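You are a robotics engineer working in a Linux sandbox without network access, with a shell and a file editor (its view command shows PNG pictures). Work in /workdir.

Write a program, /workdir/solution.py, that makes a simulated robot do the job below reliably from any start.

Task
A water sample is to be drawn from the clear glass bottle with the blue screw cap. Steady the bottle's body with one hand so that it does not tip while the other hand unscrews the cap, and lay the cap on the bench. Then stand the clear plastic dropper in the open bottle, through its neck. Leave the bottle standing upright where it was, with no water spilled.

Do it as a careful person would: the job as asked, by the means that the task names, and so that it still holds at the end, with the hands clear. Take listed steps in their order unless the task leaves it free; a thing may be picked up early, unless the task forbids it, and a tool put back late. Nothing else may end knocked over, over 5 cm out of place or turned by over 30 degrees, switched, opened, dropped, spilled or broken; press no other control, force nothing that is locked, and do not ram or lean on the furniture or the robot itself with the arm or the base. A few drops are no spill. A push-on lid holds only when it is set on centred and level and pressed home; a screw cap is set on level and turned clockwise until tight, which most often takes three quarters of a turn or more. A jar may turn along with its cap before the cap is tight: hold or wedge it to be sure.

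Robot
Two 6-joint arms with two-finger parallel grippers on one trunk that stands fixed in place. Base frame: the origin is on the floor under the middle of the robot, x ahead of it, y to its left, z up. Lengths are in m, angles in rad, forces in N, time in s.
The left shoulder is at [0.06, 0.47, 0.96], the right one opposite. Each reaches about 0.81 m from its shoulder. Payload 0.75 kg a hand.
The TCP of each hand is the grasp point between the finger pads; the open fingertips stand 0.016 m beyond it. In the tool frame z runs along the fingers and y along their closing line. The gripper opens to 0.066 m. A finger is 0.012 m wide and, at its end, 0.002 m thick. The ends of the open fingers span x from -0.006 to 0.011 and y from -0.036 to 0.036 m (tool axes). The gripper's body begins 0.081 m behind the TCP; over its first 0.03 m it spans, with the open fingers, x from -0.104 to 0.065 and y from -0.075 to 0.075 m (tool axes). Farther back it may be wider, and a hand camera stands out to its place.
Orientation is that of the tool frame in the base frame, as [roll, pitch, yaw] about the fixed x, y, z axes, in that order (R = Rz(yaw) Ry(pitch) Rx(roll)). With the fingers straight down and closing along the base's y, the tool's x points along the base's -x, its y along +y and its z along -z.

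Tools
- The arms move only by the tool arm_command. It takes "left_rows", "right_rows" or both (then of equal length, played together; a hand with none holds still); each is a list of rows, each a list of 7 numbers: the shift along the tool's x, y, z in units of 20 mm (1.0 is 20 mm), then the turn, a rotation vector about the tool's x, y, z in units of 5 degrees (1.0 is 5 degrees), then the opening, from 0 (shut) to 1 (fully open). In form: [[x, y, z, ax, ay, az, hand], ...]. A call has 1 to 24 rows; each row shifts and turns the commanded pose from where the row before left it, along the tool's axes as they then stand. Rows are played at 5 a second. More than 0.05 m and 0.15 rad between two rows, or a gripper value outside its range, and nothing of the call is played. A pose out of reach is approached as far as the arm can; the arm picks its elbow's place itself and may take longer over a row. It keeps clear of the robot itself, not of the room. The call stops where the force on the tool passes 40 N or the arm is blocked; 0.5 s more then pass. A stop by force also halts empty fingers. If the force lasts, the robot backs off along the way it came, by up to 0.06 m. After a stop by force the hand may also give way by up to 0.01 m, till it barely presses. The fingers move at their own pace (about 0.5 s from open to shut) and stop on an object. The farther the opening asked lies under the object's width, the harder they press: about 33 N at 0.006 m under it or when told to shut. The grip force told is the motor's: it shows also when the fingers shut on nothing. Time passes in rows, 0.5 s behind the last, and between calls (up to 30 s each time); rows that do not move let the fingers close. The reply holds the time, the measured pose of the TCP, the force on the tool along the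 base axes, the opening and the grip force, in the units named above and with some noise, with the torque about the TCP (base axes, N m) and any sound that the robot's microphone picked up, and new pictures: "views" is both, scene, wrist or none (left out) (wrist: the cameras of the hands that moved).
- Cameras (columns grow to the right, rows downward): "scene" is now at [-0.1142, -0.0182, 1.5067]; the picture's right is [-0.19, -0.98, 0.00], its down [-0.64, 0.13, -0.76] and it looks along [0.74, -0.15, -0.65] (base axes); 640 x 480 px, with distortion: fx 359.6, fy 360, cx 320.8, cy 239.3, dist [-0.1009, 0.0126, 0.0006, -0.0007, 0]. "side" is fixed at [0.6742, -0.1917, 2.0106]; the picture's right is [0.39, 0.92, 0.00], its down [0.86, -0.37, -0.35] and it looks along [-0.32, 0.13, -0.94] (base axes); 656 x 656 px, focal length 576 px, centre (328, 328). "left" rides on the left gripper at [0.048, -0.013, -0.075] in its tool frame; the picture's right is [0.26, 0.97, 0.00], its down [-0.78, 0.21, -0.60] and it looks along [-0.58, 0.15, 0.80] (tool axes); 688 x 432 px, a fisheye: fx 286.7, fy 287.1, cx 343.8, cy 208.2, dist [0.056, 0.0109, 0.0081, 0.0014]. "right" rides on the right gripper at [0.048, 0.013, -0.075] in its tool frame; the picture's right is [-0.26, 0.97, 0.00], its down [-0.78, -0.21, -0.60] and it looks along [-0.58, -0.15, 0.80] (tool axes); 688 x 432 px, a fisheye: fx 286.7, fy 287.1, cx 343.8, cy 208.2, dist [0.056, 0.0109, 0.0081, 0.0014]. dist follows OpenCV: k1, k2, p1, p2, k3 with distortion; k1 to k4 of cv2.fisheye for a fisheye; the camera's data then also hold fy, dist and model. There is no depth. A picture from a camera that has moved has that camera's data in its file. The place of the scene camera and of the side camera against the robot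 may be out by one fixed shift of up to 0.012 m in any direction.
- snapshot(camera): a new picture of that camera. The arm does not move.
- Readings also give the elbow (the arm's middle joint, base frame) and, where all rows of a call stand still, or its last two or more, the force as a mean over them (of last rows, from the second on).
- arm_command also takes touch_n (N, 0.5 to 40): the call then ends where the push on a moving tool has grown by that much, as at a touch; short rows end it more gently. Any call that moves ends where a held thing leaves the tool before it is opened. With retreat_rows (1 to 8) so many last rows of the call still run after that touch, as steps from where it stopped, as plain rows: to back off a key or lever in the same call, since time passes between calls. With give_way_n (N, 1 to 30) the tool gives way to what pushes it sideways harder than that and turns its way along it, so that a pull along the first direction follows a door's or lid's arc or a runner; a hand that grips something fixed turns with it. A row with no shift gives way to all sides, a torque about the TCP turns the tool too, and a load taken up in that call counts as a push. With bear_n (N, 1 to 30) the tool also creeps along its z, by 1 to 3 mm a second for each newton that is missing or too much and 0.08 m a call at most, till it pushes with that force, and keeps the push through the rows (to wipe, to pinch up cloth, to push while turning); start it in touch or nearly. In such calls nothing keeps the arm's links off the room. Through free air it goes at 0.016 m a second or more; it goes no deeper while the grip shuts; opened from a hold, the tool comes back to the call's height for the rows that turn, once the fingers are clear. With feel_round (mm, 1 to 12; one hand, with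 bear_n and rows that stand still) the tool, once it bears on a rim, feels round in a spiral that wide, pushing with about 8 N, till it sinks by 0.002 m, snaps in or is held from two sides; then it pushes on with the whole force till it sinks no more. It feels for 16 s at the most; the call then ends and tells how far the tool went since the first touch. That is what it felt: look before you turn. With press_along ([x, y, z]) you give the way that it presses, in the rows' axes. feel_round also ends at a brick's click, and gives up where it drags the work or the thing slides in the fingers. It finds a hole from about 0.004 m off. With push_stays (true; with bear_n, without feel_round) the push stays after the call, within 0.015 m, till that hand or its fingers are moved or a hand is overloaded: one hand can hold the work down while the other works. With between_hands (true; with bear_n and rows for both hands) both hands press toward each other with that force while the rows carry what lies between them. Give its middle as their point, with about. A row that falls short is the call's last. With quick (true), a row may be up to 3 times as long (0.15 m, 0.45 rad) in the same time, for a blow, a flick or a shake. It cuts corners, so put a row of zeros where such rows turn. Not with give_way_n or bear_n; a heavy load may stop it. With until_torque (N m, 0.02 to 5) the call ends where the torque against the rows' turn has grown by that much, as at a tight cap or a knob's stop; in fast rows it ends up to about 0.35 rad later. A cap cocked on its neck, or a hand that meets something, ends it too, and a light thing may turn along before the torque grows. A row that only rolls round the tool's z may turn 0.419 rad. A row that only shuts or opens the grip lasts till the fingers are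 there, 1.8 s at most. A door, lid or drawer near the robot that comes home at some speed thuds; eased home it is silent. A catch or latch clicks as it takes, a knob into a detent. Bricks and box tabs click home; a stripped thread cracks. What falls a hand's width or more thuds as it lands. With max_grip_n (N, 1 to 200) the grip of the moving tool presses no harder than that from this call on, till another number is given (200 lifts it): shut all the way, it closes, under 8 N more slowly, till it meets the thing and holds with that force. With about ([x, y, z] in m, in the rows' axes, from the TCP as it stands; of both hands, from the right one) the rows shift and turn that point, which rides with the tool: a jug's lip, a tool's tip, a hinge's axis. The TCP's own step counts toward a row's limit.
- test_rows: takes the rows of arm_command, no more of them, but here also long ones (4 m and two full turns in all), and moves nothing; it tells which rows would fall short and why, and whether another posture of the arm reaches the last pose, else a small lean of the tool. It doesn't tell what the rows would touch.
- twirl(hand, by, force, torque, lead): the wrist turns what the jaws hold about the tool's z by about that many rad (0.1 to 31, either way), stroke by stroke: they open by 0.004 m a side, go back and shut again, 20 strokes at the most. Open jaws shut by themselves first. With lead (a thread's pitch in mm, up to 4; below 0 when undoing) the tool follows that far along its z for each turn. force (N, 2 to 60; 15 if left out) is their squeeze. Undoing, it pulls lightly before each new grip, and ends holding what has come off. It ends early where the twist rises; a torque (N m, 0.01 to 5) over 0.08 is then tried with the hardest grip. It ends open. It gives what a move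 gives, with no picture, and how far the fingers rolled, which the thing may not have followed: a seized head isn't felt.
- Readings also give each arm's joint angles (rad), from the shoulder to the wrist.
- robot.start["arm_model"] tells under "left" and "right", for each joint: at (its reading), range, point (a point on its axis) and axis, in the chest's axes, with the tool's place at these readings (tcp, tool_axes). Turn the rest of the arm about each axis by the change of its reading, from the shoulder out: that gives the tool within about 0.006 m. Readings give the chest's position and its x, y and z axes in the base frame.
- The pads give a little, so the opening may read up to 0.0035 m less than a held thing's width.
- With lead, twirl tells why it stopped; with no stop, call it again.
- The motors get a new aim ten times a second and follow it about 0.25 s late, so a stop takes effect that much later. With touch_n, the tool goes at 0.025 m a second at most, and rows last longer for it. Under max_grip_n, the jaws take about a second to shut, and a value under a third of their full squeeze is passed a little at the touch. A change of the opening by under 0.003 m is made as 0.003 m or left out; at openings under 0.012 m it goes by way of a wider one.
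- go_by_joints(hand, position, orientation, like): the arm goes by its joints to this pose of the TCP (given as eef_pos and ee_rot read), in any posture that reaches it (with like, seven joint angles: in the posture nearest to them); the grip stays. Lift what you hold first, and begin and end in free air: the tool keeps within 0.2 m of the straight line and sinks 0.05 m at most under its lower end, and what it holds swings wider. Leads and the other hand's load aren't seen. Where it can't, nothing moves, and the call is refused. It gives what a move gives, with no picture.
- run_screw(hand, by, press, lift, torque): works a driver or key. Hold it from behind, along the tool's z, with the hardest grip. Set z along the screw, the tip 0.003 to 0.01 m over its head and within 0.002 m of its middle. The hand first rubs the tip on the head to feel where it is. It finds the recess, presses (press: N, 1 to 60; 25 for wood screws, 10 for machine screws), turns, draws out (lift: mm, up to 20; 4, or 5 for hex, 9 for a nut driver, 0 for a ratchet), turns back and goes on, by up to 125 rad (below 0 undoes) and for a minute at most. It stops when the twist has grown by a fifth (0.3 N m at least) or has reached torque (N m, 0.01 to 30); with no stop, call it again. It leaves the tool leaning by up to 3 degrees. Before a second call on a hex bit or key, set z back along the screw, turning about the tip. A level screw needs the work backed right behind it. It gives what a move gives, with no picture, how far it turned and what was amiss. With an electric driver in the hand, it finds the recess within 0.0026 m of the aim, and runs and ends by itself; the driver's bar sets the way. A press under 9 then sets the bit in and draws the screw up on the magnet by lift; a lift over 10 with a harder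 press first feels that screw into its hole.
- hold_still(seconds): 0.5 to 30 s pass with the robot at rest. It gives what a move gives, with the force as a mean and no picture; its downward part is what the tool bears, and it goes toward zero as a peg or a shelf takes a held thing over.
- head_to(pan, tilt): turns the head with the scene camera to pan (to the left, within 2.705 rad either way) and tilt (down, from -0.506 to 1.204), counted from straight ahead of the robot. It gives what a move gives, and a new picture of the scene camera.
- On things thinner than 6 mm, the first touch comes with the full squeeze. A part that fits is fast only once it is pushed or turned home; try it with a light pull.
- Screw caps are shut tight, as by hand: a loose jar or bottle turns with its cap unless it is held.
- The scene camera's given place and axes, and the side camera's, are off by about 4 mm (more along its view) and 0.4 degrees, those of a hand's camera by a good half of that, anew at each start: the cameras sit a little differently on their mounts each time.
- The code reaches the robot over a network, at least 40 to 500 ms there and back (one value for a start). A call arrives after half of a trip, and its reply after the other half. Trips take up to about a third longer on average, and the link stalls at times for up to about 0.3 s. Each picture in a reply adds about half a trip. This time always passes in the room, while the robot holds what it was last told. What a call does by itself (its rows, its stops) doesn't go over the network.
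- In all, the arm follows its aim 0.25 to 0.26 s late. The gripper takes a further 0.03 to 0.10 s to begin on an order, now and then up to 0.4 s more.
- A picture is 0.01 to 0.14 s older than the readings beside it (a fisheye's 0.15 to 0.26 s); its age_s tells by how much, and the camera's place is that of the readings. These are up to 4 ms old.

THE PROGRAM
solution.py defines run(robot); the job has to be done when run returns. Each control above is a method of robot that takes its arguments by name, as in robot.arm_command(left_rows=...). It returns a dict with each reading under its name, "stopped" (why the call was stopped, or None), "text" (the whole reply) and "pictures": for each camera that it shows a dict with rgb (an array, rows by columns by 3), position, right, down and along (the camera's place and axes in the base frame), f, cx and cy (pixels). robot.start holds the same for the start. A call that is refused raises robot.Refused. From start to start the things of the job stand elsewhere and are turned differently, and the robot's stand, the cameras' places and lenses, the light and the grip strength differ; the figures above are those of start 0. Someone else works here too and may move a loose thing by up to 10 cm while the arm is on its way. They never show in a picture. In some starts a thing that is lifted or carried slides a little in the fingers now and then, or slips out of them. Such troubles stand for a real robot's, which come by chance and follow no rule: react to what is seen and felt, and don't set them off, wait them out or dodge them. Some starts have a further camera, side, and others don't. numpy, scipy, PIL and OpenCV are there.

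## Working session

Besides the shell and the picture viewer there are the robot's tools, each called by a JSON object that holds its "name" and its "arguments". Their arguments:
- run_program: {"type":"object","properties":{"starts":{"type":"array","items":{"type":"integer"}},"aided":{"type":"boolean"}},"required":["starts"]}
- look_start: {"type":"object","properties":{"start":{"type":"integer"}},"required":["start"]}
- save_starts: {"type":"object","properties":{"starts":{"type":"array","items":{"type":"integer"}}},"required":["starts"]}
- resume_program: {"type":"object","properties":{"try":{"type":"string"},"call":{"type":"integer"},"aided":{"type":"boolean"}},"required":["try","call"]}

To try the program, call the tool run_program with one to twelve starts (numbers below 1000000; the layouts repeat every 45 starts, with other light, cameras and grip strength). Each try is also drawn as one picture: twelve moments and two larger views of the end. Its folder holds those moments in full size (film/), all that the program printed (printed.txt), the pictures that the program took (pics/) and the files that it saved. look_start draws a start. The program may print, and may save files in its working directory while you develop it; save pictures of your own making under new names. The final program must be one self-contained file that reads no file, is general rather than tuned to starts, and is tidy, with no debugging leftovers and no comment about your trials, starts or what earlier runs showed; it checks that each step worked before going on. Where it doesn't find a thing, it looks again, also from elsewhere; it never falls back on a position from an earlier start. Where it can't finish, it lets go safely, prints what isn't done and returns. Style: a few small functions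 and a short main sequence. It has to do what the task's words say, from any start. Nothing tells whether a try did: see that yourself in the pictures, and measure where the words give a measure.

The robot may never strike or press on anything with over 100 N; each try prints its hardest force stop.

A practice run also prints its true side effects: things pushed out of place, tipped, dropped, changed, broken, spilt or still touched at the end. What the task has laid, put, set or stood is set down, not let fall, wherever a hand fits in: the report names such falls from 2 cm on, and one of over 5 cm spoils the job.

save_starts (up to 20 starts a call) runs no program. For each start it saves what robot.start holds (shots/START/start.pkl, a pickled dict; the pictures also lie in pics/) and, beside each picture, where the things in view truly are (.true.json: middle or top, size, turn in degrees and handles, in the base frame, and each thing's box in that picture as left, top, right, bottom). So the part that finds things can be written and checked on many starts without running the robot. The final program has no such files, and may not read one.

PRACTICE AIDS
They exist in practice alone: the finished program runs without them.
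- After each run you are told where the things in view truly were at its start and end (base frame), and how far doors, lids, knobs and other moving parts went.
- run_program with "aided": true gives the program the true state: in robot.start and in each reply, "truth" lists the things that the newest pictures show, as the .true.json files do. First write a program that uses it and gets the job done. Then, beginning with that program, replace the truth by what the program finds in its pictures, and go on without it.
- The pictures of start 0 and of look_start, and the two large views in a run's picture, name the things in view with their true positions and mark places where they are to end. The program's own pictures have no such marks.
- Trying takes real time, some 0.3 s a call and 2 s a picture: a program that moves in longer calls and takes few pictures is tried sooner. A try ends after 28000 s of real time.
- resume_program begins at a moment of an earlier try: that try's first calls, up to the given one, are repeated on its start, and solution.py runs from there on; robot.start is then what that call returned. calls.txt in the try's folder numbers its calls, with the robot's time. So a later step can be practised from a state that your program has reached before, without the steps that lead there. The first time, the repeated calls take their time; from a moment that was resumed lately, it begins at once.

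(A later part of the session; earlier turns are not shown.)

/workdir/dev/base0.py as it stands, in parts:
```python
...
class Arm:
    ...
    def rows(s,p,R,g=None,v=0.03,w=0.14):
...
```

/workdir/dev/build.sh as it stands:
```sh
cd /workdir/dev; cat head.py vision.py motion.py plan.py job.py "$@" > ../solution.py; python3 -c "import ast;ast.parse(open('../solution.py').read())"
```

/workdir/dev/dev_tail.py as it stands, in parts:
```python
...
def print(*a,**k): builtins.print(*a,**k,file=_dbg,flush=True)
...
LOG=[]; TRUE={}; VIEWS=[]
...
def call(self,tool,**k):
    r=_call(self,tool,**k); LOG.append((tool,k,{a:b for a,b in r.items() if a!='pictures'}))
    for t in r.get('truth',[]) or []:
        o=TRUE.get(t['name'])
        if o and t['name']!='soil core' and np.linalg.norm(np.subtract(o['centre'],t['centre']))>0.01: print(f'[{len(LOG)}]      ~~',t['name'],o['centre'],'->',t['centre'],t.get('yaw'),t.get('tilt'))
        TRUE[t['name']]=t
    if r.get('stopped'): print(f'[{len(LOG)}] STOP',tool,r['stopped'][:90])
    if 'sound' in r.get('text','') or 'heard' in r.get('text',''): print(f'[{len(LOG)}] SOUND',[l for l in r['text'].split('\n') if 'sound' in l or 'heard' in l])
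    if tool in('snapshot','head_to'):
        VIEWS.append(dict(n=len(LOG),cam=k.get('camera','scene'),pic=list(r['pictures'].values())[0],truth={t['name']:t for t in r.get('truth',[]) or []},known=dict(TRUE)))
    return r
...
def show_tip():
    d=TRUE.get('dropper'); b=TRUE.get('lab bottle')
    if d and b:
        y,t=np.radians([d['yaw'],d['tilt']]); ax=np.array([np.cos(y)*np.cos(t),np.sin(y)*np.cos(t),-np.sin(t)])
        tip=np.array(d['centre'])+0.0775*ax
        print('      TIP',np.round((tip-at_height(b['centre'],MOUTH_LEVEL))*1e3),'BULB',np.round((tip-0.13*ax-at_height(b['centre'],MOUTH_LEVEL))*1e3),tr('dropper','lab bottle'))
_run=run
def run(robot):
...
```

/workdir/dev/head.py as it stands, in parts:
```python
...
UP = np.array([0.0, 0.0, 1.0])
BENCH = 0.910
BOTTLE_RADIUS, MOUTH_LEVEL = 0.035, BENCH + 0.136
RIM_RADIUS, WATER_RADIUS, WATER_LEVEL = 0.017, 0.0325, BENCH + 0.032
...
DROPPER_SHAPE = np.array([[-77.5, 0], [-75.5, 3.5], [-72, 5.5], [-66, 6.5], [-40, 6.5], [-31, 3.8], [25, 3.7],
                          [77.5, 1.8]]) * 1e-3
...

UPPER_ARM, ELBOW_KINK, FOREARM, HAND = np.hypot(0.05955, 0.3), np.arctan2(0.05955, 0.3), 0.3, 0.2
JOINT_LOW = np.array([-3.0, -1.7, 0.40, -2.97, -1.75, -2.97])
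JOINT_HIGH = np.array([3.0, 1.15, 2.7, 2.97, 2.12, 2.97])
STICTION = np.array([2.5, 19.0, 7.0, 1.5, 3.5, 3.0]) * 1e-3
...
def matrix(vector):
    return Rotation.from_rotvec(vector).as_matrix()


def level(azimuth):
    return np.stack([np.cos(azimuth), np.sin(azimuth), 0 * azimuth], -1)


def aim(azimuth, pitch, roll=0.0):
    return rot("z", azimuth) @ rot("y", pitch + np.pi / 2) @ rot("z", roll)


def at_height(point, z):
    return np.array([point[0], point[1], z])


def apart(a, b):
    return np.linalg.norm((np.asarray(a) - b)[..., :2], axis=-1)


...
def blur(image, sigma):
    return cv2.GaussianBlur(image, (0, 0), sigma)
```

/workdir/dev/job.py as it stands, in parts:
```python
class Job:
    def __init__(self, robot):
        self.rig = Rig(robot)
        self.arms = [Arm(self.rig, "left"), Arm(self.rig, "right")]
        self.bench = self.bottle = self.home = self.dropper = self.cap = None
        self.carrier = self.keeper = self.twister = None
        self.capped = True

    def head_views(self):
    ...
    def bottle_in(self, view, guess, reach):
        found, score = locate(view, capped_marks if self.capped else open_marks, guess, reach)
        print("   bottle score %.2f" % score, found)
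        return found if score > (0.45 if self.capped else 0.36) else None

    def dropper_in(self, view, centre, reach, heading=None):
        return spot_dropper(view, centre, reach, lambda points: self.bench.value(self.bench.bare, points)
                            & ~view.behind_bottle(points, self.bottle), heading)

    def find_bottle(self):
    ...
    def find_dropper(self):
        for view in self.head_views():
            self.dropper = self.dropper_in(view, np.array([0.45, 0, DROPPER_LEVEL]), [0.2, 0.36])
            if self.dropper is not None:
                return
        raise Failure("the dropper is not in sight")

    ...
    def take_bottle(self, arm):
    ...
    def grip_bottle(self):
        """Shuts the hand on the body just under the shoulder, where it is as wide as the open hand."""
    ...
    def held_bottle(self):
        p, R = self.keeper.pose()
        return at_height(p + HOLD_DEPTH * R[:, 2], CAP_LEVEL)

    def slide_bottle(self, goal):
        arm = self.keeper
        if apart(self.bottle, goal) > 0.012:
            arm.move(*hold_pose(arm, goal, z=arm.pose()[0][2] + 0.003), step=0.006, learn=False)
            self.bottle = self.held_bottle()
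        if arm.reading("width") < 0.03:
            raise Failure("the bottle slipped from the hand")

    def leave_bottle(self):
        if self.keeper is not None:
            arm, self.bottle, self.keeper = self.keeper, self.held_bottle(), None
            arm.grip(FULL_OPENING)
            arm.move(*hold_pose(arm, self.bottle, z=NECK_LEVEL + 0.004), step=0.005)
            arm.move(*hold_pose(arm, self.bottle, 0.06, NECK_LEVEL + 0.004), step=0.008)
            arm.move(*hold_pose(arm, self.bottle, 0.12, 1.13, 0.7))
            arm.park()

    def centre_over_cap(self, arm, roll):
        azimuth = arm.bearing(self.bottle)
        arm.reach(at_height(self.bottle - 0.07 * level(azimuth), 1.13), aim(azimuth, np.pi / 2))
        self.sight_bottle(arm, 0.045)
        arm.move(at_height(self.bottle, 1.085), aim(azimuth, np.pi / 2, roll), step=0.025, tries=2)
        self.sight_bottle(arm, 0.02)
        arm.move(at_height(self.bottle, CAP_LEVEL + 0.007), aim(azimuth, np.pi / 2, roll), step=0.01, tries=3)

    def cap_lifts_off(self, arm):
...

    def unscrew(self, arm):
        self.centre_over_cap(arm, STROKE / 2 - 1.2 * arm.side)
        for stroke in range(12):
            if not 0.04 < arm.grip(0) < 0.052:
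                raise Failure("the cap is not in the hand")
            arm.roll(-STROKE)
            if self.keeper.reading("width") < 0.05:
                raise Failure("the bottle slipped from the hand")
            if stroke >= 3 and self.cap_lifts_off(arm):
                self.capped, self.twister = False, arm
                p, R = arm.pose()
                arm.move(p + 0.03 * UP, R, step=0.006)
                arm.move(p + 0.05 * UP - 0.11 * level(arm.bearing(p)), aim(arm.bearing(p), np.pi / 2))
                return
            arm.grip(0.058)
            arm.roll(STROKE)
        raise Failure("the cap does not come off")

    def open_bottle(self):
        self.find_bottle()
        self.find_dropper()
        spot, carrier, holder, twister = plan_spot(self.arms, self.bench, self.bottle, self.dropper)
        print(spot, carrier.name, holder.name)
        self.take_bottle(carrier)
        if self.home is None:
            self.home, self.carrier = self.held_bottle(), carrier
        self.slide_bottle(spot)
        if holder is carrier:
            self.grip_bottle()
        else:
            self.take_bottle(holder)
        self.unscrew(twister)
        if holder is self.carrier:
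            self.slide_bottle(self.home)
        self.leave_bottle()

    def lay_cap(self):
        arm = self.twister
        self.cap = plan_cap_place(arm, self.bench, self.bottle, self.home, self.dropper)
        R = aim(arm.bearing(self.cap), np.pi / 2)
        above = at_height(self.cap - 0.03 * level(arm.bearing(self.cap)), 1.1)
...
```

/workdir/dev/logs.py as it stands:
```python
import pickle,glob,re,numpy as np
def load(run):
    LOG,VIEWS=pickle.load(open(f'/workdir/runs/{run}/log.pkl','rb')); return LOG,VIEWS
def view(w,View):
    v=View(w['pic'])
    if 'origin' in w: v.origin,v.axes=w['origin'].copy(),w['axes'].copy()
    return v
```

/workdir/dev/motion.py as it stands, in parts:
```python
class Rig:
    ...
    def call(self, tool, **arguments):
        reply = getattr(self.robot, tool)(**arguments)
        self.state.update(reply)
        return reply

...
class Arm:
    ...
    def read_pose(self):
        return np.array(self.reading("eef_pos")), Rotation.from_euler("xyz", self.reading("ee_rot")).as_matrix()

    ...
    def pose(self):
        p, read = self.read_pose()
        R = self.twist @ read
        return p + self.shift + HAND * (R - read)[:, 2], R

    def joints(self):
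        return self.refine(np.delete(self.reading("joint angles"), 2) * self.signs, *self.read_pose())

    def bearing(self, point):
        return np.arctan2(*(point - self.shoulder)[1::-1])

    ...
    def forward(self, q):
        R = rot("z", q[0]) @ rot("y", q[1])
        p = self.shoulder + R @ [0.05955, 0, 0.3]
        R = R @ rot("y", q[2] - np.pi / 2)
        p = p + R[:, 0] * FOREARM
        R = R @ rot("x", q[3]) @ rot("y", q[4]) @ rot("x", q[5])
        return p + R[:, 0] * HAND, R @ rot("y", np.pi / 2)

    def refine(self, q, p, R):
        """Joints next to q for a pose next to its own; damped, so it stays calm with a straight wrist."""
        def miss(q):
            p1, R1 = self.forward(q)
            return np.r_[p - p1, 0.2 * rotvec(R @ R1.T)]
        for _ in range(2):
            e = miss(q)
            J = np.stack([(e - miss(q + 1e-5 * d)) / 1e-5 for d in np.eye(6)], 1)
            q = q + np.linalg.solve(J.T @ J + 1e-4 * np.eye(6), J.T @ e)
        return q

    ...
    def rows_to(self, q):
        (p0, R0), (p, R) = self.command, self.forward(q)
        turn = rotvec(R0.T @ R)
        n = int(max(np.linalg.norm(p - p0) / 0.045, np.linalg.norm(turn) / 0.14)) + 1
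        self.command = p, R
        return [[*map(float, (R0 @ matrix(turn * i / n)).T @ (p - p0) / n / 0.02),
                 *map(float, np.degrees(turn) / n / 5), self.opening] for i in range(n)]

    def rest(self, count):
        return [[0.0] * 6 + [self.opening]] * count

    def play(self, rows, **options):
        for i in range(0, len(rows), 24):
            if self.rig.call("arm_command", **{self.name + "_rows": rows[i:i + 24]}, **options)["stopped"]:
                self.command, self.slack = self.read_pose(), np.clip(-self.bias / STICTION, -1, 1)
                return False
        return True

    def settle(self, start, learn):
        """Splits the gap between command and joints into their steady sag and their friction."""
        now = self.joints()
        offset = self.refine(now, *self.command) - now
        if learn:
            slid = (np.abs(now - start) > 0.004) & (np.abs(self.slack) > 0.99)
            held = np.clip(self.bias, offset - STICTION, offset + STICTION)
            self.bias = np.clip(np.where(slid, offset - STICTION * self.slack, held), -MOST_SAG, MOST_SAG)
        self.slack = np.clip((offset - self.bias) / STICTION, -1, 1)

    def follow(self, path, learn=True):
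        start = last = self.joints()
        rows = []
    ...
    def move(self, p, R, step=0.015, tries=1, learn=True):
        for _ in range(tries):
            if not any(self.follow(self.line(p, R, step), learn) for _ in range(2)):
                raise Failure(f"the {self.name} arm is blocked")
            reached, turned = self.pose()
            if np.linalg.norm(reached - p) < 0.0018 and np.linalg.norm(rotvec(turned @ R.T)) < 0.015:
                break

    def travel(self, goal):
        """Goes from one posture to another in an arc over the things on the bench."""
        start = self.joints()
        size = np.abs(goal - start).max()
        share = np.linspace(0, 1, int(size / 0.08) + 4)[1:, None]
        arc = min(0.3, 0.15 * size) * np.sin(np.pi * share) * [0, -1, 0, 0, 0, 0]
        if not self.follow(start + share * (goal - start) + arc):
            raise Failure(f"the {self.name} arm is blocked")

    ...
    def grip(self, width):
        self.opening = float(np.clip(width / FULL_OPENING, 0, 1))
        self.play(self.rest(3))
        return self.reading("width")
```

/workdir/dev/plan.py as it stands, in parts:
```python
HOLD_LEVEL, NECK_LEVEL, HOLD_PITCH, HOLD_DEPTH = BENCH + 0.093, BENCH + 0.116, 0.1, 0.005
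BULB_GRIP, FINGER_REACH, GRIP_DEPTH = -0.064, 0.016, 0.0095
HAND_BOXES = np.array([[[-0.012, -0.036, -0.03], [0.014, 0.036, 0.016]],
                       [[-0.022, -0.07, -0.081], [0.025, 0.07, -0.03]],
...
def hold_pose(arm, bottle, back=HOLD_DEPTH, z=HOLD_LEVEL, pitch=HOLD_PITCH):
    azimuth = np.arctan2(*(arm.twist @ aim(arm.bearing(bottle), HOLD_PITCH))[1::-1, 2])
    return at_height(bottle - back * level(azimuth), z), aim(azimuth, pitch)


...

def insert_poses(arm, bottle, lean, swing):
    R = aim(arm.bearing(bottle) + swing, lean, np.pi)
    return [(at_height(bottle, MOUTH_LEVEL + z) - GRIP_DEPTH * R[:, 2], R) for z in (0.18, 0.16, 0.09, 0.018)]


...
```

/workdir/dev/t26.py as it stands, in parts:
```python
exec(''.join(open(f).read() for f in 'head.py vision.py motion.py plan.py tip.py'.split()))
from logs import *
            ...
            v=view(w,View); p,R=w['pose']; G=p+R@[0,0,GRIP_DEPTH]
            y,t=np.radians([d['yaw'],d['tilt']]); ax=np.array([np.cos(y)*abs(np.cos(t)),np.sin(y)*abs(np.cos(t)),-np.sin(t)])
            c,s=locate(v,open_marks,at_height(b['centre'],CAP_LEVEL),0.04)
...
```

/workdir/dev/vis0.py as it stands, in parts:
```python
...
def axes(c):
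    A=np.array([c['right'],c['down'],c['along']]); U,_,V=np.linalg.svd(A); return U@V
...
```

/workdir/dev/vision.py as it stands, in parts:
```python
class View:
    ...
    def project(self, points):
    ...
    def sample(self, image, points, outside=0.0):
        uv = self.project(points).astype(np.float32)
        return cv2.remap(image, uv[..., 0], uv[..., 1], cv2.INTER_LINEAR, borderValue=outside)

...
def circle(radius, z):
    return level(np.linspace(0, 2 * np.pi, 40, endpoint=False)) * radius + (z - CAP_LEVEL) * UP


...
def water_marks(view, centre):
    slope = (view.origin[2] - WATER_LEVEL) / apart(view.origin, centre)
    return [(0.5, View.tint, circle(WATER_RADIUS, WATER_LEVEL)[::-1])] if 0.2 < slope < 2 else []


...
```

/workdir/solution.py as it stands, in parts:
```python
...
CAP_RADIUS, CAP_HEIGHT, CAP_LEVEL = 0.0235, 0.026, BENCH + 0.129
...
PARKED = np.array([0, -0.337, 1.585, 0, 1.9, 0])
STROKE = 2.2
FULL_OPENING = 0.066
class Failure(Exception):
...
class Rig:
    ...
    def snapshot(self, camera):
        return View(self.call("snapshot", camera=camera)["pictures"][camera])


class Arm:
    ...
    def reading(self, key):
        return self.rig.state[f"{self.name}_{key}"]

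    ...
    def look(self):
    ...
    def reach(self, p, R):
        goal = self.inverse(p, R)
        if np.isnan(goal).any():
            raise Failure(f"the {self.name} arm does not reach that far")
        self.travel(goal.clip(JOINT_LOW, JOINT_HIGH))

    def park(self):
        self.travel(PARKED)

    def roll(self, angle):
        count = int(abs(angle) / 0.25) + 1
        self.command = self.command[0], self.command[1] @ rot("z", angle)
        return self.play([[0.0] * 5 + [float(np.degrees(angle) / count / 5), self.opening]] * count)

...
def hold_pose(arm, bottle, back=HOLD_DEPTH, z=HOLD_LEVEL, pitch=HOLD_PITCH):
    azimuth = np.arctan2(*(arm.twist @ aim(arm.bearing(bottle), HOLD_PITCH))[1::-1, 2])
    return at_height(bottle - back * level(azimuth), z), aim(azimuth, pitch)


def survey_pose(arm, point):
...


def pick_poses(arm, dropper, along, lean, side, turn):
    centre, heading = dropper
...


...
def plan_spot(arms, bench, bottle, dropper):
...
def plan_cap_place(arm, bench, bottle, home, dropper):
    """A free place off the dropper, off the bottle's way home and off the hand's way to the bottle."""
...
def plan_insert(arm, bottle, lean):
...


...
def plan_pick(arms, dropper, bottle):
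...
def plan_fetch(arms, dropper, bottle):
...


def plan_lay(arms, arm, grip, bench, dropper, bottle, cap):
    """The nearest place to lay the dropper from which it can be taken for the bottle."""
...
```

```bash
cd /workdir/dev && cp motion.py motion_v3.py && cp job.py job_v3.py && cp plan.py plan_v3.py && cp vision.py vision_v3.py && python3 - <<'EOF'
import re
def sub(f,a,b):
    s=open(f).read(); assert s.count(a)==1,(f,a,s.count(a)); open(f,'w').write(s.replace(a,b))
# motion
sub('motion.py','''        for _ in range(2):
            e = miss(q)
            J = np.stack([(e - miss(q + 1e-5 * d)) / 1e-5 for d in np.eye(6)], 1)
            q = q + np.linalg.solve(J.T @ J + 1e-4 * np.eye(6), J.T @ e)
''','''        damping = np.diag([1e-4] * 3 + [1e-4 if abs(q[4]) > 0.12 else 1] + [1e-4] * 2)
        for _ in range(2):
            e = miss(q)
            J = np.stack([(e - miss(q + 1e-5 * d)) / 1e-5 for d in np.eye(6)], 1)
            q = q + np.linalg.solve(J.T @ J + damping, J.T @ e)
''')
sub('motion.py','''"""Joints next to q for a pose next to its own; damped, so it stays calm with a straight wrist."""''','''"""Joints next to q for a pose next to its own; the forearm does not roll while the wrist is straight."""''')
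sub('motion.py','''            if self.rig.call("arm_command", **{self.name + "_rows": rows[i:i + 24]}, **options)["stopped"]:
                self.command, self.slack = self.read_pose(), np.clip(-self.bias / STICTION, -1, 1)
                return False
''','''            reply = self.rig.call("arm_command", **{self.name + "_rows": rows[i:i + 24]})
            if reply["stopped"]:
                self.command, self.slack = self.read_pose(), np.clip(-self.bias / STICTION, -1, 1)
                return False
            if "out of reach" in reply["text"]:
                self.rebase()
                return False
''')
sub('motion.py','def play(self, rows, **options):','def play(self, rows):')
sub('motion.py','''    def settle(self, start, learn):''','''    def rebase(self):
        self.command = self.forward(self.joints() + self.bias + STICTION * self.slack)

    def settle(self, start, learn):''')
sub('motion.py','''        self.slack = np.clip((offset - self.bias) / STICTION, -1, 1)
''','''        self.slack = np.clip((offset - self.bias) / STICTION, -1, 1)
        if learn:
            self.rebase()
''')
sub('motion.py','''    def travel(self, goal):''','''    def touch_down(self, p, R):
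        """Sinks past a pose in small steps until the bench stops the hand, then takes the push off."""
        self.move(p + 0.012 * UP, R, step=0.01, tries=3)
        for height in np.arange(0.008, -0.01, -0.0025):
            before = self.pose()[0][2]
            self.move(p + height * UP, R, learn=False)
            if height < 0.007 and before - self.pose()[0][2] < 0.0012:
                break
        self.slack = np.zeros(6)
        self.play(self.rows_to(self.joints() + self.bias))

    def rise(self, z):
        p, R = self.pose()
        if p[2] < z - 0.01:
            self.move(at_height(p, z), R, step=0.01)

    def travel(self, goal):''')
sub('motion.py','''        self.play(self.rest(3))
        return''','''        any(self.play(self.rest(3)) for _ in range(2))
        return''')
# vision
sub('vision.py','''    return [(0.5, View.tint, circle(WATER_RADIUS, WATER_LEVEL)[::-1])] if 0.2 < slope < 2 else []
''','''    shown = 0.2 < slope < 2 and view.project(at_height(centre, WATER_LEVEL))[1] < len(view.grey) - 15
    return [(0.5, View.tint, circle(WATER_RADIUS, WATER_LEVEL)[::-1])] if shown else []
''')
open('vision.py','a').write('''

def veil_score(view, points, radii):
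    """How much of a clear tube shows along each row of points: it pulls what lies behind it toward a pale grey."""
    colour = blur(view.colour, 0.8)
    veiled = (0.42 * colour ** 2.2 + np.float32([0.36, 0.39, 0.385])) ** (1 / 2.2)
    colour, veiled = colour @ VEIL_WEIGHTS, veiled @ VEIL_WEIGHTS
    fingers = (blur(view.colour, 1).max(2) < 0.55) & cv2.dilate(view.black, np.ones((15, 15)))
    free = 1 - cv2.dilate(fingers, np.ones((5, 5)))
    distance = np.linalg.norm(points - view.origin, axis=2, keepdims=True)
    across = np.cross(points[:, -1:] - points[:, :1], points[:, :1] - view.origin)
    across /= np.linalg.norm(across, axis=2, keepdims=True)
    score = 0
    for side in (across, -across):
        inner = points + side * np.maximum(radii[:, None] - 0.015 * distance, 0)
        outer = points + side * (radii[:, None] + 0.008 * distance)
        misses = (cv2.blur(view.sample(colour, inner) - view.sample(image, outer), (5, 1)) for image in (veiled, colour))
        tube, nothing = (np.exp(-0.5 * (miss ** 2).sum(2)) for miss in misses)
        score = score + (tube - nothing) * view.sample(free, outer) * view.sample(free, inner)
    return (score * np.linalg.norm(np.gradient(view.project(points), axis=1), axis=2)).sum(1)


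def seats(lean):
    """The ways in which the dropper may sit in the fingers: its grip point and its axis, in the tool's frame."""
    swing, yaw, aside = np.array(list(product(range(-25, 26), np.arange(-4, 4.1, 0.5), range(-2, 3)))).T
    swing, yaw = lean + np.radians(swing), np.radians(yaw)
    return np.outer(aside, [0, 0.001, 0]) + [0, 0, GRIP_DEPTH], np.stack([-np.cos(swing), yaw, np.sin(swing)], 1)


def held_score(view, p, R, grips, axes):
    stem = np.arange(-0.025, 0.0775, 0.001)
    points = p + (grips[:, None] + (stem[:, None] - BULB_GRIP - 0.005) * axes[:, None]) @ R.T
    return veil_score(view, points, np.interp(stem, *DROPPER_SHAPE.T))
''')
sub('head.py','''
UPPER_ARM,''','''BULB_GRIP, GRIP_DEPTH = -0.064, 0.0095
VEIL_WEIGHTS = np.float32([[5.6, -40, -20], [5.6, 0, 40], [5.6, 40, -20]])

UPPER_ARM,''')
sub('plan.py','BULB_GRIP, FINGER_REACH, GRIP_DEPTH = -0.064, 0.016, 0.0095\n','')
sub('plan.py','''    azimuth = np.arctan2(*(arm.twist @ aim(arm.bearing(bottle), HOLD_PITCH))[1::-1, 2])
''','''    """The hand lies in the arm's own plane, so that the wrist can pass through straight."""
    askew = np.arctan2(*(arm.twist @ aim(arm.bearing(bottle), HOLD_PITCH))[1::-1, 2]) - arm.bearing(bottle)
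    azimuth = arm.bearing(bottle) + askew * (1 - (HAND + back) / apart(bottle, arm.shoulder))
''')
sub('plan.py','''def insert_poses(arm, bottle, lean, swing):
    R = aim(arm.bearing(bottle) + swing, lean, np.pi)
    return [(at_height(bottle, MOUTH_LEVEL + z) - GRIP_DEPTH * R[:, 2], R) for z in (0.18, 0.16, 0.09, 0.018)]
''','''def cap_poses(arm, place):
    azimuth = arm.bearing(place)
    R, p = aim(azimuth, np.pi / 2), at_height(place, BENCH + 0.02)
    return [(at_height(p - 0.03 * level(azimuth), 1.1), R), (p + 0.04 * UP, R), (p, R)]


def insert_poses(arm, bottle, lean, swing, seat=None):
    """Poses that hang the dropper plumb over the mouth and lower it in."""
    R = aim(arm.bearing(bottle) + swing, lean, np.pi)
    grip, axis = seat or (GRIP_DEPTH * UP, -UP @ R)
    R = matrix(np.cross(UP, R @ axis)) @ R
    return [(at_height(bottle, MOUTH_LEVEL + z) - R @ grip, R) for z in (0.18, 0.16, 0.09, 0.018)]
''')
EOF
cat > t28.py <<'EOF'
exec(''.join(open(f).read() for f in 'head.py vision.py motion.py plan.py'.split()))
from logs import *
D=pickle.load(open('/tmp/held.pkl','rb')); out=[]
for run,n,w,G,R,lean,tip in D:
    g,a=seats(lean); p=w['pose'][0]; sc=held_score(view(w,View),p,R,g,a); b=sc.argmax()
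    out.append(np.r_[(p+R@(g[b]+0.1415*a[b])-tip)@R*1e3,sc[b]])
print(np.round(out).astype(int).T)
# rotation sign check
R=aim(0.3,0.2,np.pi); ax=np.array([-np.cos(0.4),0.05,np.sin(0.4)]); R2=matrix(np.cross(UP,R@ax))@R; print(R@ax,R2@ax)
EOF
python3 t28.py
```

```text
[[  2   0   2  -2  -3  -2   1   0   0   2  -1   0   4   4]
 [ -3   0   2   1   1   0   0   0  -1   3   3   4   5   5]
 [  2   2   5   3   4   5   1   0  13   4   0   3   2  -1]
 [109 154 130  79  85 117 155 127  96 110 109 101 105 106]]
[ 0.20457207  0.01094398 -0.98006658] [ 1.19942123e-03  6.41653505e-05 -1.00124850e+00]
```

```bash
cd /workdir/dev && python3 - <<'EOF'
s=open('job.py').read()
def cut(s,a,b,new):
    i,j=s.index(a),(s.index(b) if b else len(s)); return s[:i]+new+s[j:]
s=s.replace('''        self.carrier = self.keeper = self.twister = None
        self.capped = True
''','''        self.carrier = self.keeper = self.load = None
        self.capped, self.displaced = True, False
''')
s=cut(s,'    def slide_bottle','    def leave_bottle','''    def slide_bottle(self, goal):
        arm = self.keeper
        if apart(self.bottle, goal) > 0.012:
            self.displaced = True
            arm.move(*hold_pose(arm, goal, z=arm.pose()[0][2] + 0.003), step=0.006, learn=False)
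            self.bottle = self.held_bottle()
        if arm.reading("width") < 0.03:
            raise Failure("the bottle slipped from the hand")
        self.displaced &= goal is not self.home

''')
s=cut(s,'    def unscrew',None,'''    def unscrew(self, arm):
        self.centre_over_cap(arm, STROKE / 2 - 1.2 * arm.side)
        for stroke in range(12):
            if not 0.04 < arm.grip(0) < 0.052:
                raise Failure("the cap is not in the hand")
            arm.roll(-STROKE)
            if self.keeper.reading("width") < 0.05:
                raise Failure("the bottle slipped from the hand")
            if stroke >= 3 and self.cap_lifts_off(arm):
                return
            arm.grip(0.058)
            arm.roll(STROKE)
        raise Failure("the cap does not come off")

    def open_bottle(self):
        if not self.capped:
            return
        self.find_bottle()
        self.find_dropper()
        spot, carrier, holder, twister = plan_spot(self.arms, self.bench, self.bottle, self.dropper)
        print(spot, carrier.name, holder.name)
        self.take_bottle(carrier)
        if not self.displaced:
            self.home, self.carrier = self.held_bottle(), carrier
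        self.slide_bottle(spot)
        if holder is carrier:
            self.grip_bottle()
        else:
            self.take_bottle(holder)
        self.unscrew(twister)
        self.capped = False
        self.cap = plan_cap_place(twister, self.bench, self.bottle, self.home, self.dropper)
        self.load = twister, cap_poses(twister, self.cap)
        p, R = twister.pose()
        twister.move(p + 0.03 * UP, R, step=0.006)
        twister.move(p + 0.05 * UP - 0.11 * level(twister.bearing(p)), aim(twister.bearing(p), np.pi / 2))
        if holder is self.carrier:
            self.slide_bottle(self.home)
        self.leave_bottle()

    def set_down(self):
        """Lays what a hand holds at the place that is kept for it; tells whether it was still in the hand."""
        (arm, (above, near, down)), self.load = self.load, None
        if arm.reading("width") > 0.003:
            arm.move(*near, step=0.02, tries=2)
            arm.touch_down(*down)
        width = arm.reading("width")
        if width > 0.003:
            arm.grip(width + 0.024)
            arm.move(*near, step=0.01)
        arm.move(*above)
        arm.grip(FULL_OPENING)
        arm.park()
        return width > 0.003

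    def lay_cap(self):
        if self.load:
            self.load[0].move(*self.load[1][0], step=0.02)
            if not self.set_down():
                raise Failure("the cap slipped from the hand")

    def return_bottle(self):
        if self.displaced:
            self.find_bottle()
            self.take_bottle(self.carrier)
            self.slide_bottle(self.home)
            self.leave_bottle()

    def pick_dropper(self, arm, grip):
        arm.reach(*survey_pose(arm, self.dropper[0]))
        seen = self.dropper_in(arm.look(), self.dropper[0], 0.12)
        if seen is None or apart(seen[0], self.dropper[0]) > 0.045 or np.cos(seen[1] - self.dropper[1]) < 0.97:
            raise Failure("the dropper is not where it was seen")
        above, near, _ = pick_poses(arm, seen, *grip)
        arm.reach(*above)
        arm.move(*near, tries=2)
        self.dropper = self.dropper_in(arm.look(), seen[0], 0.02, seen[1])
        if self.dropper is None:
            raise Failure("the dropper is not where it was seen")
        self.load = arm, pick_poses(arm, self.dropper, *grip)
        p, R = self.load[1][2]
        arm.grip(0.036)
        arm.touch_down(p, R)
        arm.grip(0)
        arm.move(p + 0.04 * UP, R, step=0.008)
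        self.check_held(arm)

    def check_held(self, arm):
        if arm.reading("width") < 0.003:
            raise Failure("the dropper is not in the hand")

    def shift_dropper(self):
        _, arm, grip = plan_fetch(self.arms, self.dropper, self.bottle)
        print('fetch', arm.name, grip)
        self.pick_dropper(arm, grip)
        place = plan_lay(self.arms, arm, grip, self.bench, self.dropper, self.bottle, self.cap) or self.dropper
        print('lay', place)
        self.load = arm, pick_poses(arm, place, *grip)
        self.set_down()

    def aim_dropper(self, arm, lean, swing):
        """Looks from beside the bottle for its mouth, and for how the dropper sits in the fingers."""
        (grips, axes), scores, sightings = seats(lean), [], 0
        for aside in (0.04, 0.06, 0.03, 0.0, 0.05, 0.03):
            p, R = insert_poses(arm, self.bottle, lean, swing)[0]
            arm.move(p - aside * arm.side * R[:, 1], R, tries=2)
            self.check_held(arm)
            view = arm.look()
            scores.append(held_score(view, *arm.pose(), grips, axes))
            show_seat(scores, grips, axes, lean)
            found = self.bottle_in(view, self.bottle, 0.045)
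            if found is not None:
                self.bottle, sightings = at_height(found, CAP_LEVEL), sightings + 1
            if sightings == 3:
                score = np.mean(scores[-3:], axis=0)
                if score.max() < 45:
                    raise Failure("the dropper sits askew in the hand")
                return grips[score.argmax()], axes[score.argmax()]
        raise Failure("the bottle is not where it was seen")

    def stand_dropper(self):
        self.find_bottle()
        for _ in range(3):
            self.find_dropper()
            cost, arm, grip = plan_pick(self.arms, self.dropper, self.bottle)
            print('pick', cost, arm.name, grip)
            if cost < 1:
                break
            self.shift_dropper()
        self.pick_dropper(arm, grip)
        arm.move(*self.load[1][0])
        lean, swing = grip[1], plan_insert(arm, self.bottle, grip[1])[1]
        arm.reach(*insert_poses(arm, self.bottle, lean, swing)[0])
        poses = insert_poses(arm, self.bottle, lean, swing, seat := self.aim_dropper(arm, lean, swing))
        poses = insert_poses(arm, self.bottle, lean, swing, seat)
        for pose in poses[1:]:
            arm.move(*pose, step=0.006, tries=2)
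            arm.look()
            show_tip()
        self.load = None
        arm.grip(0.04)
        p, R = poses[-1]
        arm.move(p + 0.04 * UP - 0.03 * R[:, 2], R, step=0.008)
        arm.grip(FULL_OPENING)
        arm.look()
        arm.move(p + 0.12 * UP - 0.06 * R[:, 2], R)
        arm.look()
        arm.park()

    def let_go(self):
        self.leave_bottle()
        if self.load:
            arm, poses = self.load
            arm.rise(1.1 if arm.pose()[1][2, 2] < -0.7 else 1.22)
            arm.reach(*poses[0])
            self.set_down()
        for arm in self.arms:
            if np.abs(arm.joints() - PARKED).max() > 0.2:
                arm.grip(FULL_OPENING)
                arm.rise(1.12)
                arm.park()


def run(robot):
    job = Job(robot)
    for step in (job.open_bottle, job.lay_cap, job.return_bottle, job.stand_dropper):
        for _ in range(3):
            try:
                step()
                break
            except Failure as failure:
                print("FAILURE", failure)
                job.let_go()
        else:
            return
    job.rig.snapshot("scene")


''')
open('job.py','w').write(s)
s=open('dev_tail.py').read()
s=s.replace("ax=np.array([np.cos(y)*np.cos(t),np.sin(y)*np.cos(t),-np.sin(t)])","ax=np.array([np.cos(y)*abs(np.cos(t)),np.sin(y)*abs(np.cos(t)),-np.sin(t)])")
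s=s.replace("_run=run","""def show_seat(scores,grips,axes,lean):
    o=''
    for sc in (scores[-1],np.mean(scores[-3:],axis=0)):
        b=sc.argmax(); o+=' | pivot %.0f yaw %.1f aside %.0f score %.0f'%(np.degrees(np.arctan2(axes[b,2],-axes[b,0])-lean),np.degrees(axes[b,1]),grips[b,1]*1e3,sc[b])
    print('      SEAT',o)
_run=run""")
s=s.replace("    if 'sound' in","    if 'out of reach' in r.get('text',''): print(f'[{len(LOG)}] REACH',[l for l in r['text'].split('\\n') if 'out of reach' in l])\n    if 'sound' in")
open('dev_tail.py','w').write(s)
EOF
sh build.sh dev_tail.py; python3 -m pyflakes ../solution.py 2>&1 | head
```

```text
python3.13: No module named pyflakes
```

{"name": "run_program", "arguments": {"starts": [0,2,5,6,7,8,9,10,11,12,13,14], "aided": true}}

```text
start 0: the program ran to its end; ended at 97 s after 40 calls; force stops 0; side effects: none; picture: runs/013_start0/film.png
truly, at the start (base frame, m): lab bottle middle [0.563, -0.11, 0.978], turned 121.0 degrees; dropper middle [0.458, -0.015, 0.917], turned 115.0 degrees; bench scale tare button middle [0.534, 0.495, 0.929], slid to -0.0 (shut 0.0, open 0.002); sampling spoon middle [0.586, 0.374, 0.914], turned 5.0 degrees; bench scale middle [0.62, 0.55, 0.919], turned -90.0 degrees; nail brush middle [0.58, 0.28, 0.927], turned 0.0 degrees
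truly, at the end (base frame, m): lab bottle middle [0.563, -0.11, 0.978], turned 121.0 degrees; dropper middle [0.458, -0.015, 0.917], turned 115.0 degrees; bench scale tare button middle [0.534, 0.495, 0.929], slid to -0.0 (shut 0.0, open 0.002); sampling spoon middle [0.586, 0.374, 0.914], turned 5.0 degrees; bench scale middle [0.62, 0.55, 0.919], turned -90.0 degrees; nail brush middle [0.58, 0.28, 0.927], turned 0.0 degrees
truly, parts that move: bench scale tare button slides from 0 (shut) to 2 (open) mm: -0 at the start, -0 to -0 on the way, -0 at the end

start 2: the program ran to its end; ended at 88 s after 38 calls; force stops 0; side effects: none; picture: runs/013_start2/film.png
truly, at the start (base frame, m): lab bottle middle [0.569, -0.119, 0.978], turned 94.0 degrees; dropper middle [0.499, -0.015, 0.917], turned 24.0 degrees; bench scale tare button middle [0.534, 0.395, 0.929], slid to -0.0 (shut 0.0, open 0.002); soil core middle [0.562, 0.642, 0.939], turned -91.0 degrees; bench scale middle [0.62, 0.45, 0.919], turned -90.0 degrees; soil core middle [0.562, 0.72, 0.939], turned -98.0 degrees; soil core middle [0.638, 0.642, 0.939], turned -70.0 degrees; sampling spoon middle [0.586, 0.274, 0.914], turned 5.0 degrees
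truly, at the end (base frame, m): lab bottle middle [0.569, -0.119, 0.978], turned 94.0 degrees; dropper middle [0.499, -0.015, 0.917], turned 24.0 degrees; bench scale tare button middle [0.534, 0.395, 0.929], slid to -0.0 (shut 0.0, open 0.002); soil core middle [0.562, 0.642, 0.939], turned -91.0 degrees; bench scale middle [0.62, 0.45, 0.919], turned -90.0 degrees; soil core middle [0.562, 0.72, 0.939], turned -98.0 degrees; soil core middle [0.638, 0.642, 0.939], turned -70.0 degrees; sampling spoon middle [0.586, 0.274, 0.914], turned 5.0 degrees
truly, parts that move: bench scale tare button slides from 0 (shut) to 2 (open) mm: -0 at the start, -0 to -0 on the way, -0 at the end

start 5: the program ran to its end; ended at 98 s after 41 calls; force stops 0; side effects: none; picture: runs/013_start5/film.png
truly, at the start (base frame, m): lab bottle middle [0.581, -0.107, 0.978], turned -24.0 degrees; dropper middle [0.428, 0.096, 0.917], turned 117.0 degrees; bench scale tare button middle [0.534, 0.495, 0.929], slid to -0.0 (shut 0.0, open 0.002); sampling spoon middle [0.586, 0.374, 0.914], turned 5.0 degrees; bench scale middle [0.62, 0.55, 0.919], turned -90.0 degrees; nail brush middle [0.58, 0.28, 0.927], turned 0.0 degrees; soil core middle [0.562, 0.742, 0.939], turned -91.0 degrees
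truly, at the end (base frame, m): lab bottle middle [0.581, -0.107, 0.978], turned -24.0 degrees; dropper middle [0.428, 0.096, 0.917], turned 117.0 degrees; bench scale tare button middle [0.534, 0.495, 0.929], slid to -0.0 (shut 0.0, open 0.002); sampling spoon middle [0.586, 0.374, 0.914], turned 5.0 degrees; bench scale middle [0.62, 0.55, 0.919], turned -90.0 degrees; nail brush middle [0.58, 0.28, 0.927], turned 0.0 degrees; soil core middle [0.562, 0.742, 0.939], turned -91.0 degrees
truly, parts that move: bench scale tare button slides from 0 (shut) to 2 (open) mm: -0 at the start, -0 to -0 on the way, -0 at the end

start 6: the program ran to its end; ended at 94 s after 42 calls; force stops 0; side effects: none; picture: runs/013_start6/film.png
truly, at the start (base frame, m): lab bottle middle [0.494, -0.036, 0.978], turned -178.0 degrees; dropper middle [0.373, -0.026, 0.917], turned -66.0 degrees; bench scale tare button middle [0.534, 0.545, 0.929], slid to -0.0 (shut 0.0, open 0.002); nail brush middle [0.58, 0.33, 0.927], turned 0.0 degrees; sampling spoon middle [0.586, 0.424, 0.914], turned 5.0 degrees; bench scale middle [0.62, 0.6, 0.919], turned -90.0 degrees; sponge middle [0.57, 0.23, 0.926]
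truly, at the end (base frame, m): lab bottle middle [0.494, -0.036, 0.978], turned -178.0 degrees; dropper middle [0.373, -0.026, 0.917], turned -66.0 degrees; bench scale tare button middle [0.534, 0.545, 0.929], slid to -0.0 (shut 0.0, open 0.002); nail brush middle [0.58, 0.33, 0.927], turned 0.0 degrees; sampling spoon middle [0.586, 0.424, 0.914], turned 5.0 degrees; bench scale middle [0.62, 0.6, 0.919], turned -90.0 degrees; sponge middle [0.57, 0.23, 0.926]
truly, parts that move: bench scale tare button slides from 0 (shut) to 2 (open) mm: -0 at the start, -0 to -0 on the way, -0 at the end

start 7: the program ran to its end; ended at 258 s after 118 calls; force stops 0; side effects: none; picture: runs/013_start7/film.png
truly, at the start (base frame, m): lab bottle middle [0.403, 0.007, 0.978], turned -27.0 degrees; dropper middle [0.295, -0.122, 0.917], turned 11.0 degrees; bench scale tare button middle [0.534, 0.395, 0.929], slid to -0.0 (shut 0.0, open 0.002); soil core middle [0.562, 0.642, 0.939], turned -91.0 degrees; bench scale middle [0.62, 0.45, 0.919], turned -90.0 degrees; soil core middle [0.562, 0.72, 0.939], turned -98.0 degrees; soil core middle [0.638, 0.642, 0.939], turned -70.0 degrees; sampling spoon middle [0.586, 0.274, 0.914], turned 5.0 degrees
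truly, at the end (base frame, m): lab bottle middle [0.401, 0.006, 0.978], turned -27.0 degrees; dropper middle [0.402, 0.008, 0.993], turned -148.0 degrees; bench scale tare button middle [0.534, 0.395, 0.929], slid to -0.0 (shut 0.0, open 0.002); cap middle [0.383, 0.207, 0.923], turned 4.0 degrees; soil core middle [0.562, 0.642, 0.939], turned -91.0 degrees; bench scale middle [0.62, 0.45, 0.919], turned -90.0 degrees; soil core middle [0.638, 0.642, 0.939], turned -70.0 degrees; sampling spoon middle [0.586, 0.274, 0.914], turned 5.0 degrees
truly, parts that move: bench scale tare button slides from 0 (shut) to 2 (open) mm: -0 at the start, -0 to -0 on the way, -0 at the end

start 8: the program ran to its end; ended at 94 s after 41 calls; force stops 0; side effects: none; picture: runs/013_start8/film.png
truly, at the start (base frame, m): lab bottle middle [0.521, 0.074, 0.978], turned 135.0 degrees; dropper middle [0.376, 0.081, 0.917], turned 50.0 degrees; bench scale tare button middle [0.584, 0.495, 0.929], slid to -0.0 (shut 0.0, open 0.002); nail brush middle [0.63, 0.28, 0.927], turned 0.0 degrees; sampling spoon middle [0.636, 0.374, 0.914], turned 5.0 degrees; bench scale middle [0.67, 0.55, 0.919], turned -90.0 degrees
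truly, at the end (base frame, m): lab bottle middle [0.521, 0.074, 0.978], turned 135.0 degrees; dropper middle [0.376, 0.081, 0.917], turned 50.0 degrees; nail brush middle [0.63, 0.28, 0.927], turned 0.0 degrees; sampling spoon middle [0.636, 0.374, 0.914], turned 5.0 degrees; bench scale middle [0.67, 0.55, 0.919], turned -90.0 degrees
truly, parts that move: bench scale tare button slides from 0 (shut) to 2 (open) mm: -0 at the start, -0 to -0 on the way, -0 at the end

start 9: the program ran to its end; ended at 88 s after 41 calls; force stops 0; side effects: none; picture: runs/013_start9/film.png
truly, at the start (base frame, m): lab bottle middle [0.578, -0.128, 0.978], turned 83.0 degrees; dropper middle [0.413, -0.124, 0.917], turned -61.0 degrees; bench scale tare button middle [0.534, 0.495, 0.929], slid to -0.0 (shut 0.0, open 0.002); sampling spoon middle [0.586, 0.374, 0.914], turned 5.0 degrees; bench scale middle [0.62, 0.55, 0.919], turned -90.0 degrees; nail brush middle [0.58, 0.28, 0.927], turned 0.0 degrees; soil core middle [0.562, 0.742, 0.939], turned -91.0 degrees
truly, at the end (base frame, m): lab bottle middle [0.578, -0.128, 0.978], turned 83.0 degrees; dropper middle [0.413, -0.124, 0.917], turned -61.0 degrees; bench scale tare button middle [0.534, 0.495, 0.929], slid to -0.0 (shut 0.0, open 0.002); sampling spoon middle [0.586, 0.374, 0.914], turned 5.0 degrees; bench scale middle [0.62, 0.55, 0.919], turned -90.0 degrees; nail brush middle [0.58, 0.28, 0.927], turned 0.0 degrees; soil core middle [0.562, 0.742, 0.939], turned -91.0 degrees
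truly, parts that move: bench scale tare button slides from 0 (shut) to 2 (open) mm: -0 at the start, -0 to -0 on the way, -0 at the end

start 10: the program ran to its end; ended at 91 s after 40 calls; force stops 0; side effects: none; picture: runs/013_start10/film.png
truly, at the start (base frame, m): lab bottle middle [0.451, -0.039, 0.978], turned 29.0 degrees; dropper middle [0.447, -0.224, 0.917], turned -136.0 degrees; bench scale tare button middle [0.584, 0.495, 0.929], slid to -0.0 (shut 0.0, open 0.002); nail brush middle [0.63, 0.28, 0.927], turned 0.0 degrees; sampling spoon middle [0.636, 0.374, 0.914], turned 5.0 degrees; bench scale middle [0.67, 0.55, 0.919], turned -90.0 degrees
truly, at the end (base frame, m): lab bottle middle [0.451, -0.039, 0.978], turned 29.0 degrees; dropper middle [0.447, -0.224, 0.917], turned -136.0 degrees; bench scale tare button middle [0.584, 0.495, 0.929], slid to -0.0 (shut 0.0, open 0.002); sampling spoon middle [0.636, 0.374, 0.914], turned 5.0 degrees; nail brush middle [0.63, 0.28, 0.927], turned 0.0 degrees; bench scale middle [0.67, 0.55, 0.919], turned -90.0 degrees
truly, parts that move: bench scale tare button slides from 0 (shut) to 2 (open) mm: -0 at the start, -0 to -0 on the way, -0 at the end

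start 11: the program ran to its end; ended at 93 s after 40 calls; force stops 0; side effects: none; picture: runs/013_start11/film.png
truly, at the start (base frame, m): lab bottle middle [0.587, -0.114, 0.978], turned 128.0 degrees; dropper middle [0.358, 0.05, 0.917], turned 34.0 degrees; bench scale tare button middle [0.584, 0.345, 0.929], slid to -0.0 (shut 0.0, open 0.002); soil core middle [0.612, 0.592, 0.939], turned -91.0 degrees; soil core middle [0.612, 0.67, 0.939], turned -98.0 degrees; bench scale middle [0.67, 0.4, 0.919], turned -90.0 degrees
truly, at the end (base frame, m): lab bottle middle [0.587, -0.114, 0.978], turned 128.0 degrees; dropper middle [0.358, 0.05, 0.917], turned 34.0 degrees; bench scale tare button middle [0.584, 0.345, 0.929], slid to -0.0 (shut 0.0, open 0.002); soil core middle [0.612, 0.592, 0.939], turned -91.0 degrees; soil core middle [0.612, 0.67, 0.939], turned -98.0 degrees; bench scale middle [0.67, 0.4, 0.919], turned -90.0 degrees
truly, parts that move: bench scale tare button slides from 0 (shut) to 2 (open) mm: -0 at the start, -0 to -0 on the way, -0 at the end

start 12: the program ran to its end; ended at 109 s after 42 calls; force stops 0; side effects: none; picture: runs/013_start12/film.png
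truly, at the start (base frame, m): lab bottle middle [0.484, -0.215, 0.978], turned -138.0 degrees; dropper middle [0.317, -0.165, 0.917], turned 62.0 degrees; bench scale tare button middle [0.534, 0.445, 0.929], slid to -0.0 (shut 0.0, open 0.002); cap middle [0.484, -0.215, 1.039], turned -138.0 degrees; bench scale middle [0.62, 0.5, 0.919], turned -90.0 degrees; soil core middle [0.562, 0.692, 0.939], turned -91.0 degrees; sampling spoon middle [0.586, 0.324, 0.914], turned 5.0 degrees; nail brush middle [0.58, 0.23, 0.927], turned 0.0 degrees
truly, at the end (base frame, m): lab bottle middle [0.484, -0.215, 0.978], turned -138.0 degrees; dropper middle [0.317, -0.165, 0.917], turned 62.0 degrees; bench scale tare button middle [0.534, 0.445, 0.929], slid to -0.0 (shut 0.0, open 0.002); cap middle [0.484, -0.215, 1.039], turned -138.0 degrees; bench scale middle [0.62, 0.5, 0.919], turned -90.0 degrees; soil core middle [0.562, 0.692, 0.939], turned -91.0 degrees; sampling spoon middle [0.586, 0.324, 0.914], turned 5.0 degrees; nail brush middle [0.58, 0.23, 0.927], turned 0.0 degrees
truly, parts that move: bench scale tare button slides from 0 (shut) to 2 (open) mm: -0 at the start, -0 to -0 on the way, -0 at the end

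start 13: the program ran to its end; ended at 324 s after 157 calls; force stops 0; side effects: none; picture: runs/013_start13/film.png
truly, at the start (base frame, m): lab bottle middle [0.51, 0.031, 0.978], turned 122.0 degrees; dropper middle [0.346, 0.079, 0.917], turned -132.0 degrees; bench scale tare button middle [0.534, 0.595, 0.929], slid to -0.0 (shut 0.0, open 0.002); nail brush middle [0.58, 0.38, 0.927], turned 0.0 degrees; sampling spoon middle [0.586, 0.474, 0.914], turned 5.0 degrees; sponge middle [0.57, 0.28, 0.926]; bench scale middle [0.62, 0.65, 0.919], turned -90.0 degrees
truly, at the end (base frame, m): lab bottle middle [0.501, 0.024, 0.978], turned 120.0 degrees; dropper middle [0.498, 0.025, 0.992], turned 26.0 degrees; bench scale tare button middle [0.534, 0.595, 0.929], slid to -0.0 (shut 0.0, open 0.002); nail brush middle [0.58, 0.38, 0.927], turned 0.0 degrees; sampling spoon middle [0.586, 0.474, 0.914], turned 5.0 degrees; sponge middle [0.57, 0.28, 0.926]; cap middle [0.469, -0.15, 0.923], turned -120.0 degrees; bench scale middle [0.62, 0.65, 0.919], turned -90.0 degrees
truly, parts that move: bench scale tare button slides from 0 (shut) to 2 (open) mm: -0 at the start, -0 to -0 on the way, -0 at the end

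start 14: the program ran to its end; ended at 90 s after 41 calls; force stops 0; side effects: none; picture: runs/013_start14/film.png
truly, at the start (base frame, m): lab bottle middle [0.43, -0.117, 0.978], turned -125.0 degrees; dropper middle [0.281, 0.016, 0.917], turned -71.0 degrees; bench scale tare button middle [0.534, 0.545, 0.929], slid to -0.0 (shut 0.0, open 0.002); nail brush middle [0.58, 0.33, 0.927], turned 0.0 degrees; cap middle [0.43, -0.117, 1.039], turned -125.0 degrees; sampling spoon middle [0.586, 0.424, 0.914], turned 5.0 degrees; bench scale middle [0.62, 0.6, 0.919], turned -90.0 degrees; sponge middle [0.57, 0.23, 0.926]
truly, at the end (base frame, m): lab bottle middle [0.43, -0.117, 0.978], turned -125.0 degrees; dropper middle [0.281, 0.016, 0.917], turned -71.0 degrees; bench scale tare button middle [0.534, 0.545, 0.929], slid to -0.0 (shut 0.0, open 0.002); nail brush middle [0.58, 0.33, 0.927], turned 0.0 degrees; cap middle [0.43, -0.117, 1.039], turned -125.0 degrees; sampling spoon middle [0.586, 0.424, 0.914], turned 5.0 degrees; bench scale middle [0.62, 0.6, 0.919], turned -90.0 degrees; sponge middle [0.57, 0.23, 0.926]
truly, parts that move: bench scale tare button slides from 0 (shut) to 2 (open) mm: -0 at the start, -0 to -0 on the way, -0 at the end
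```

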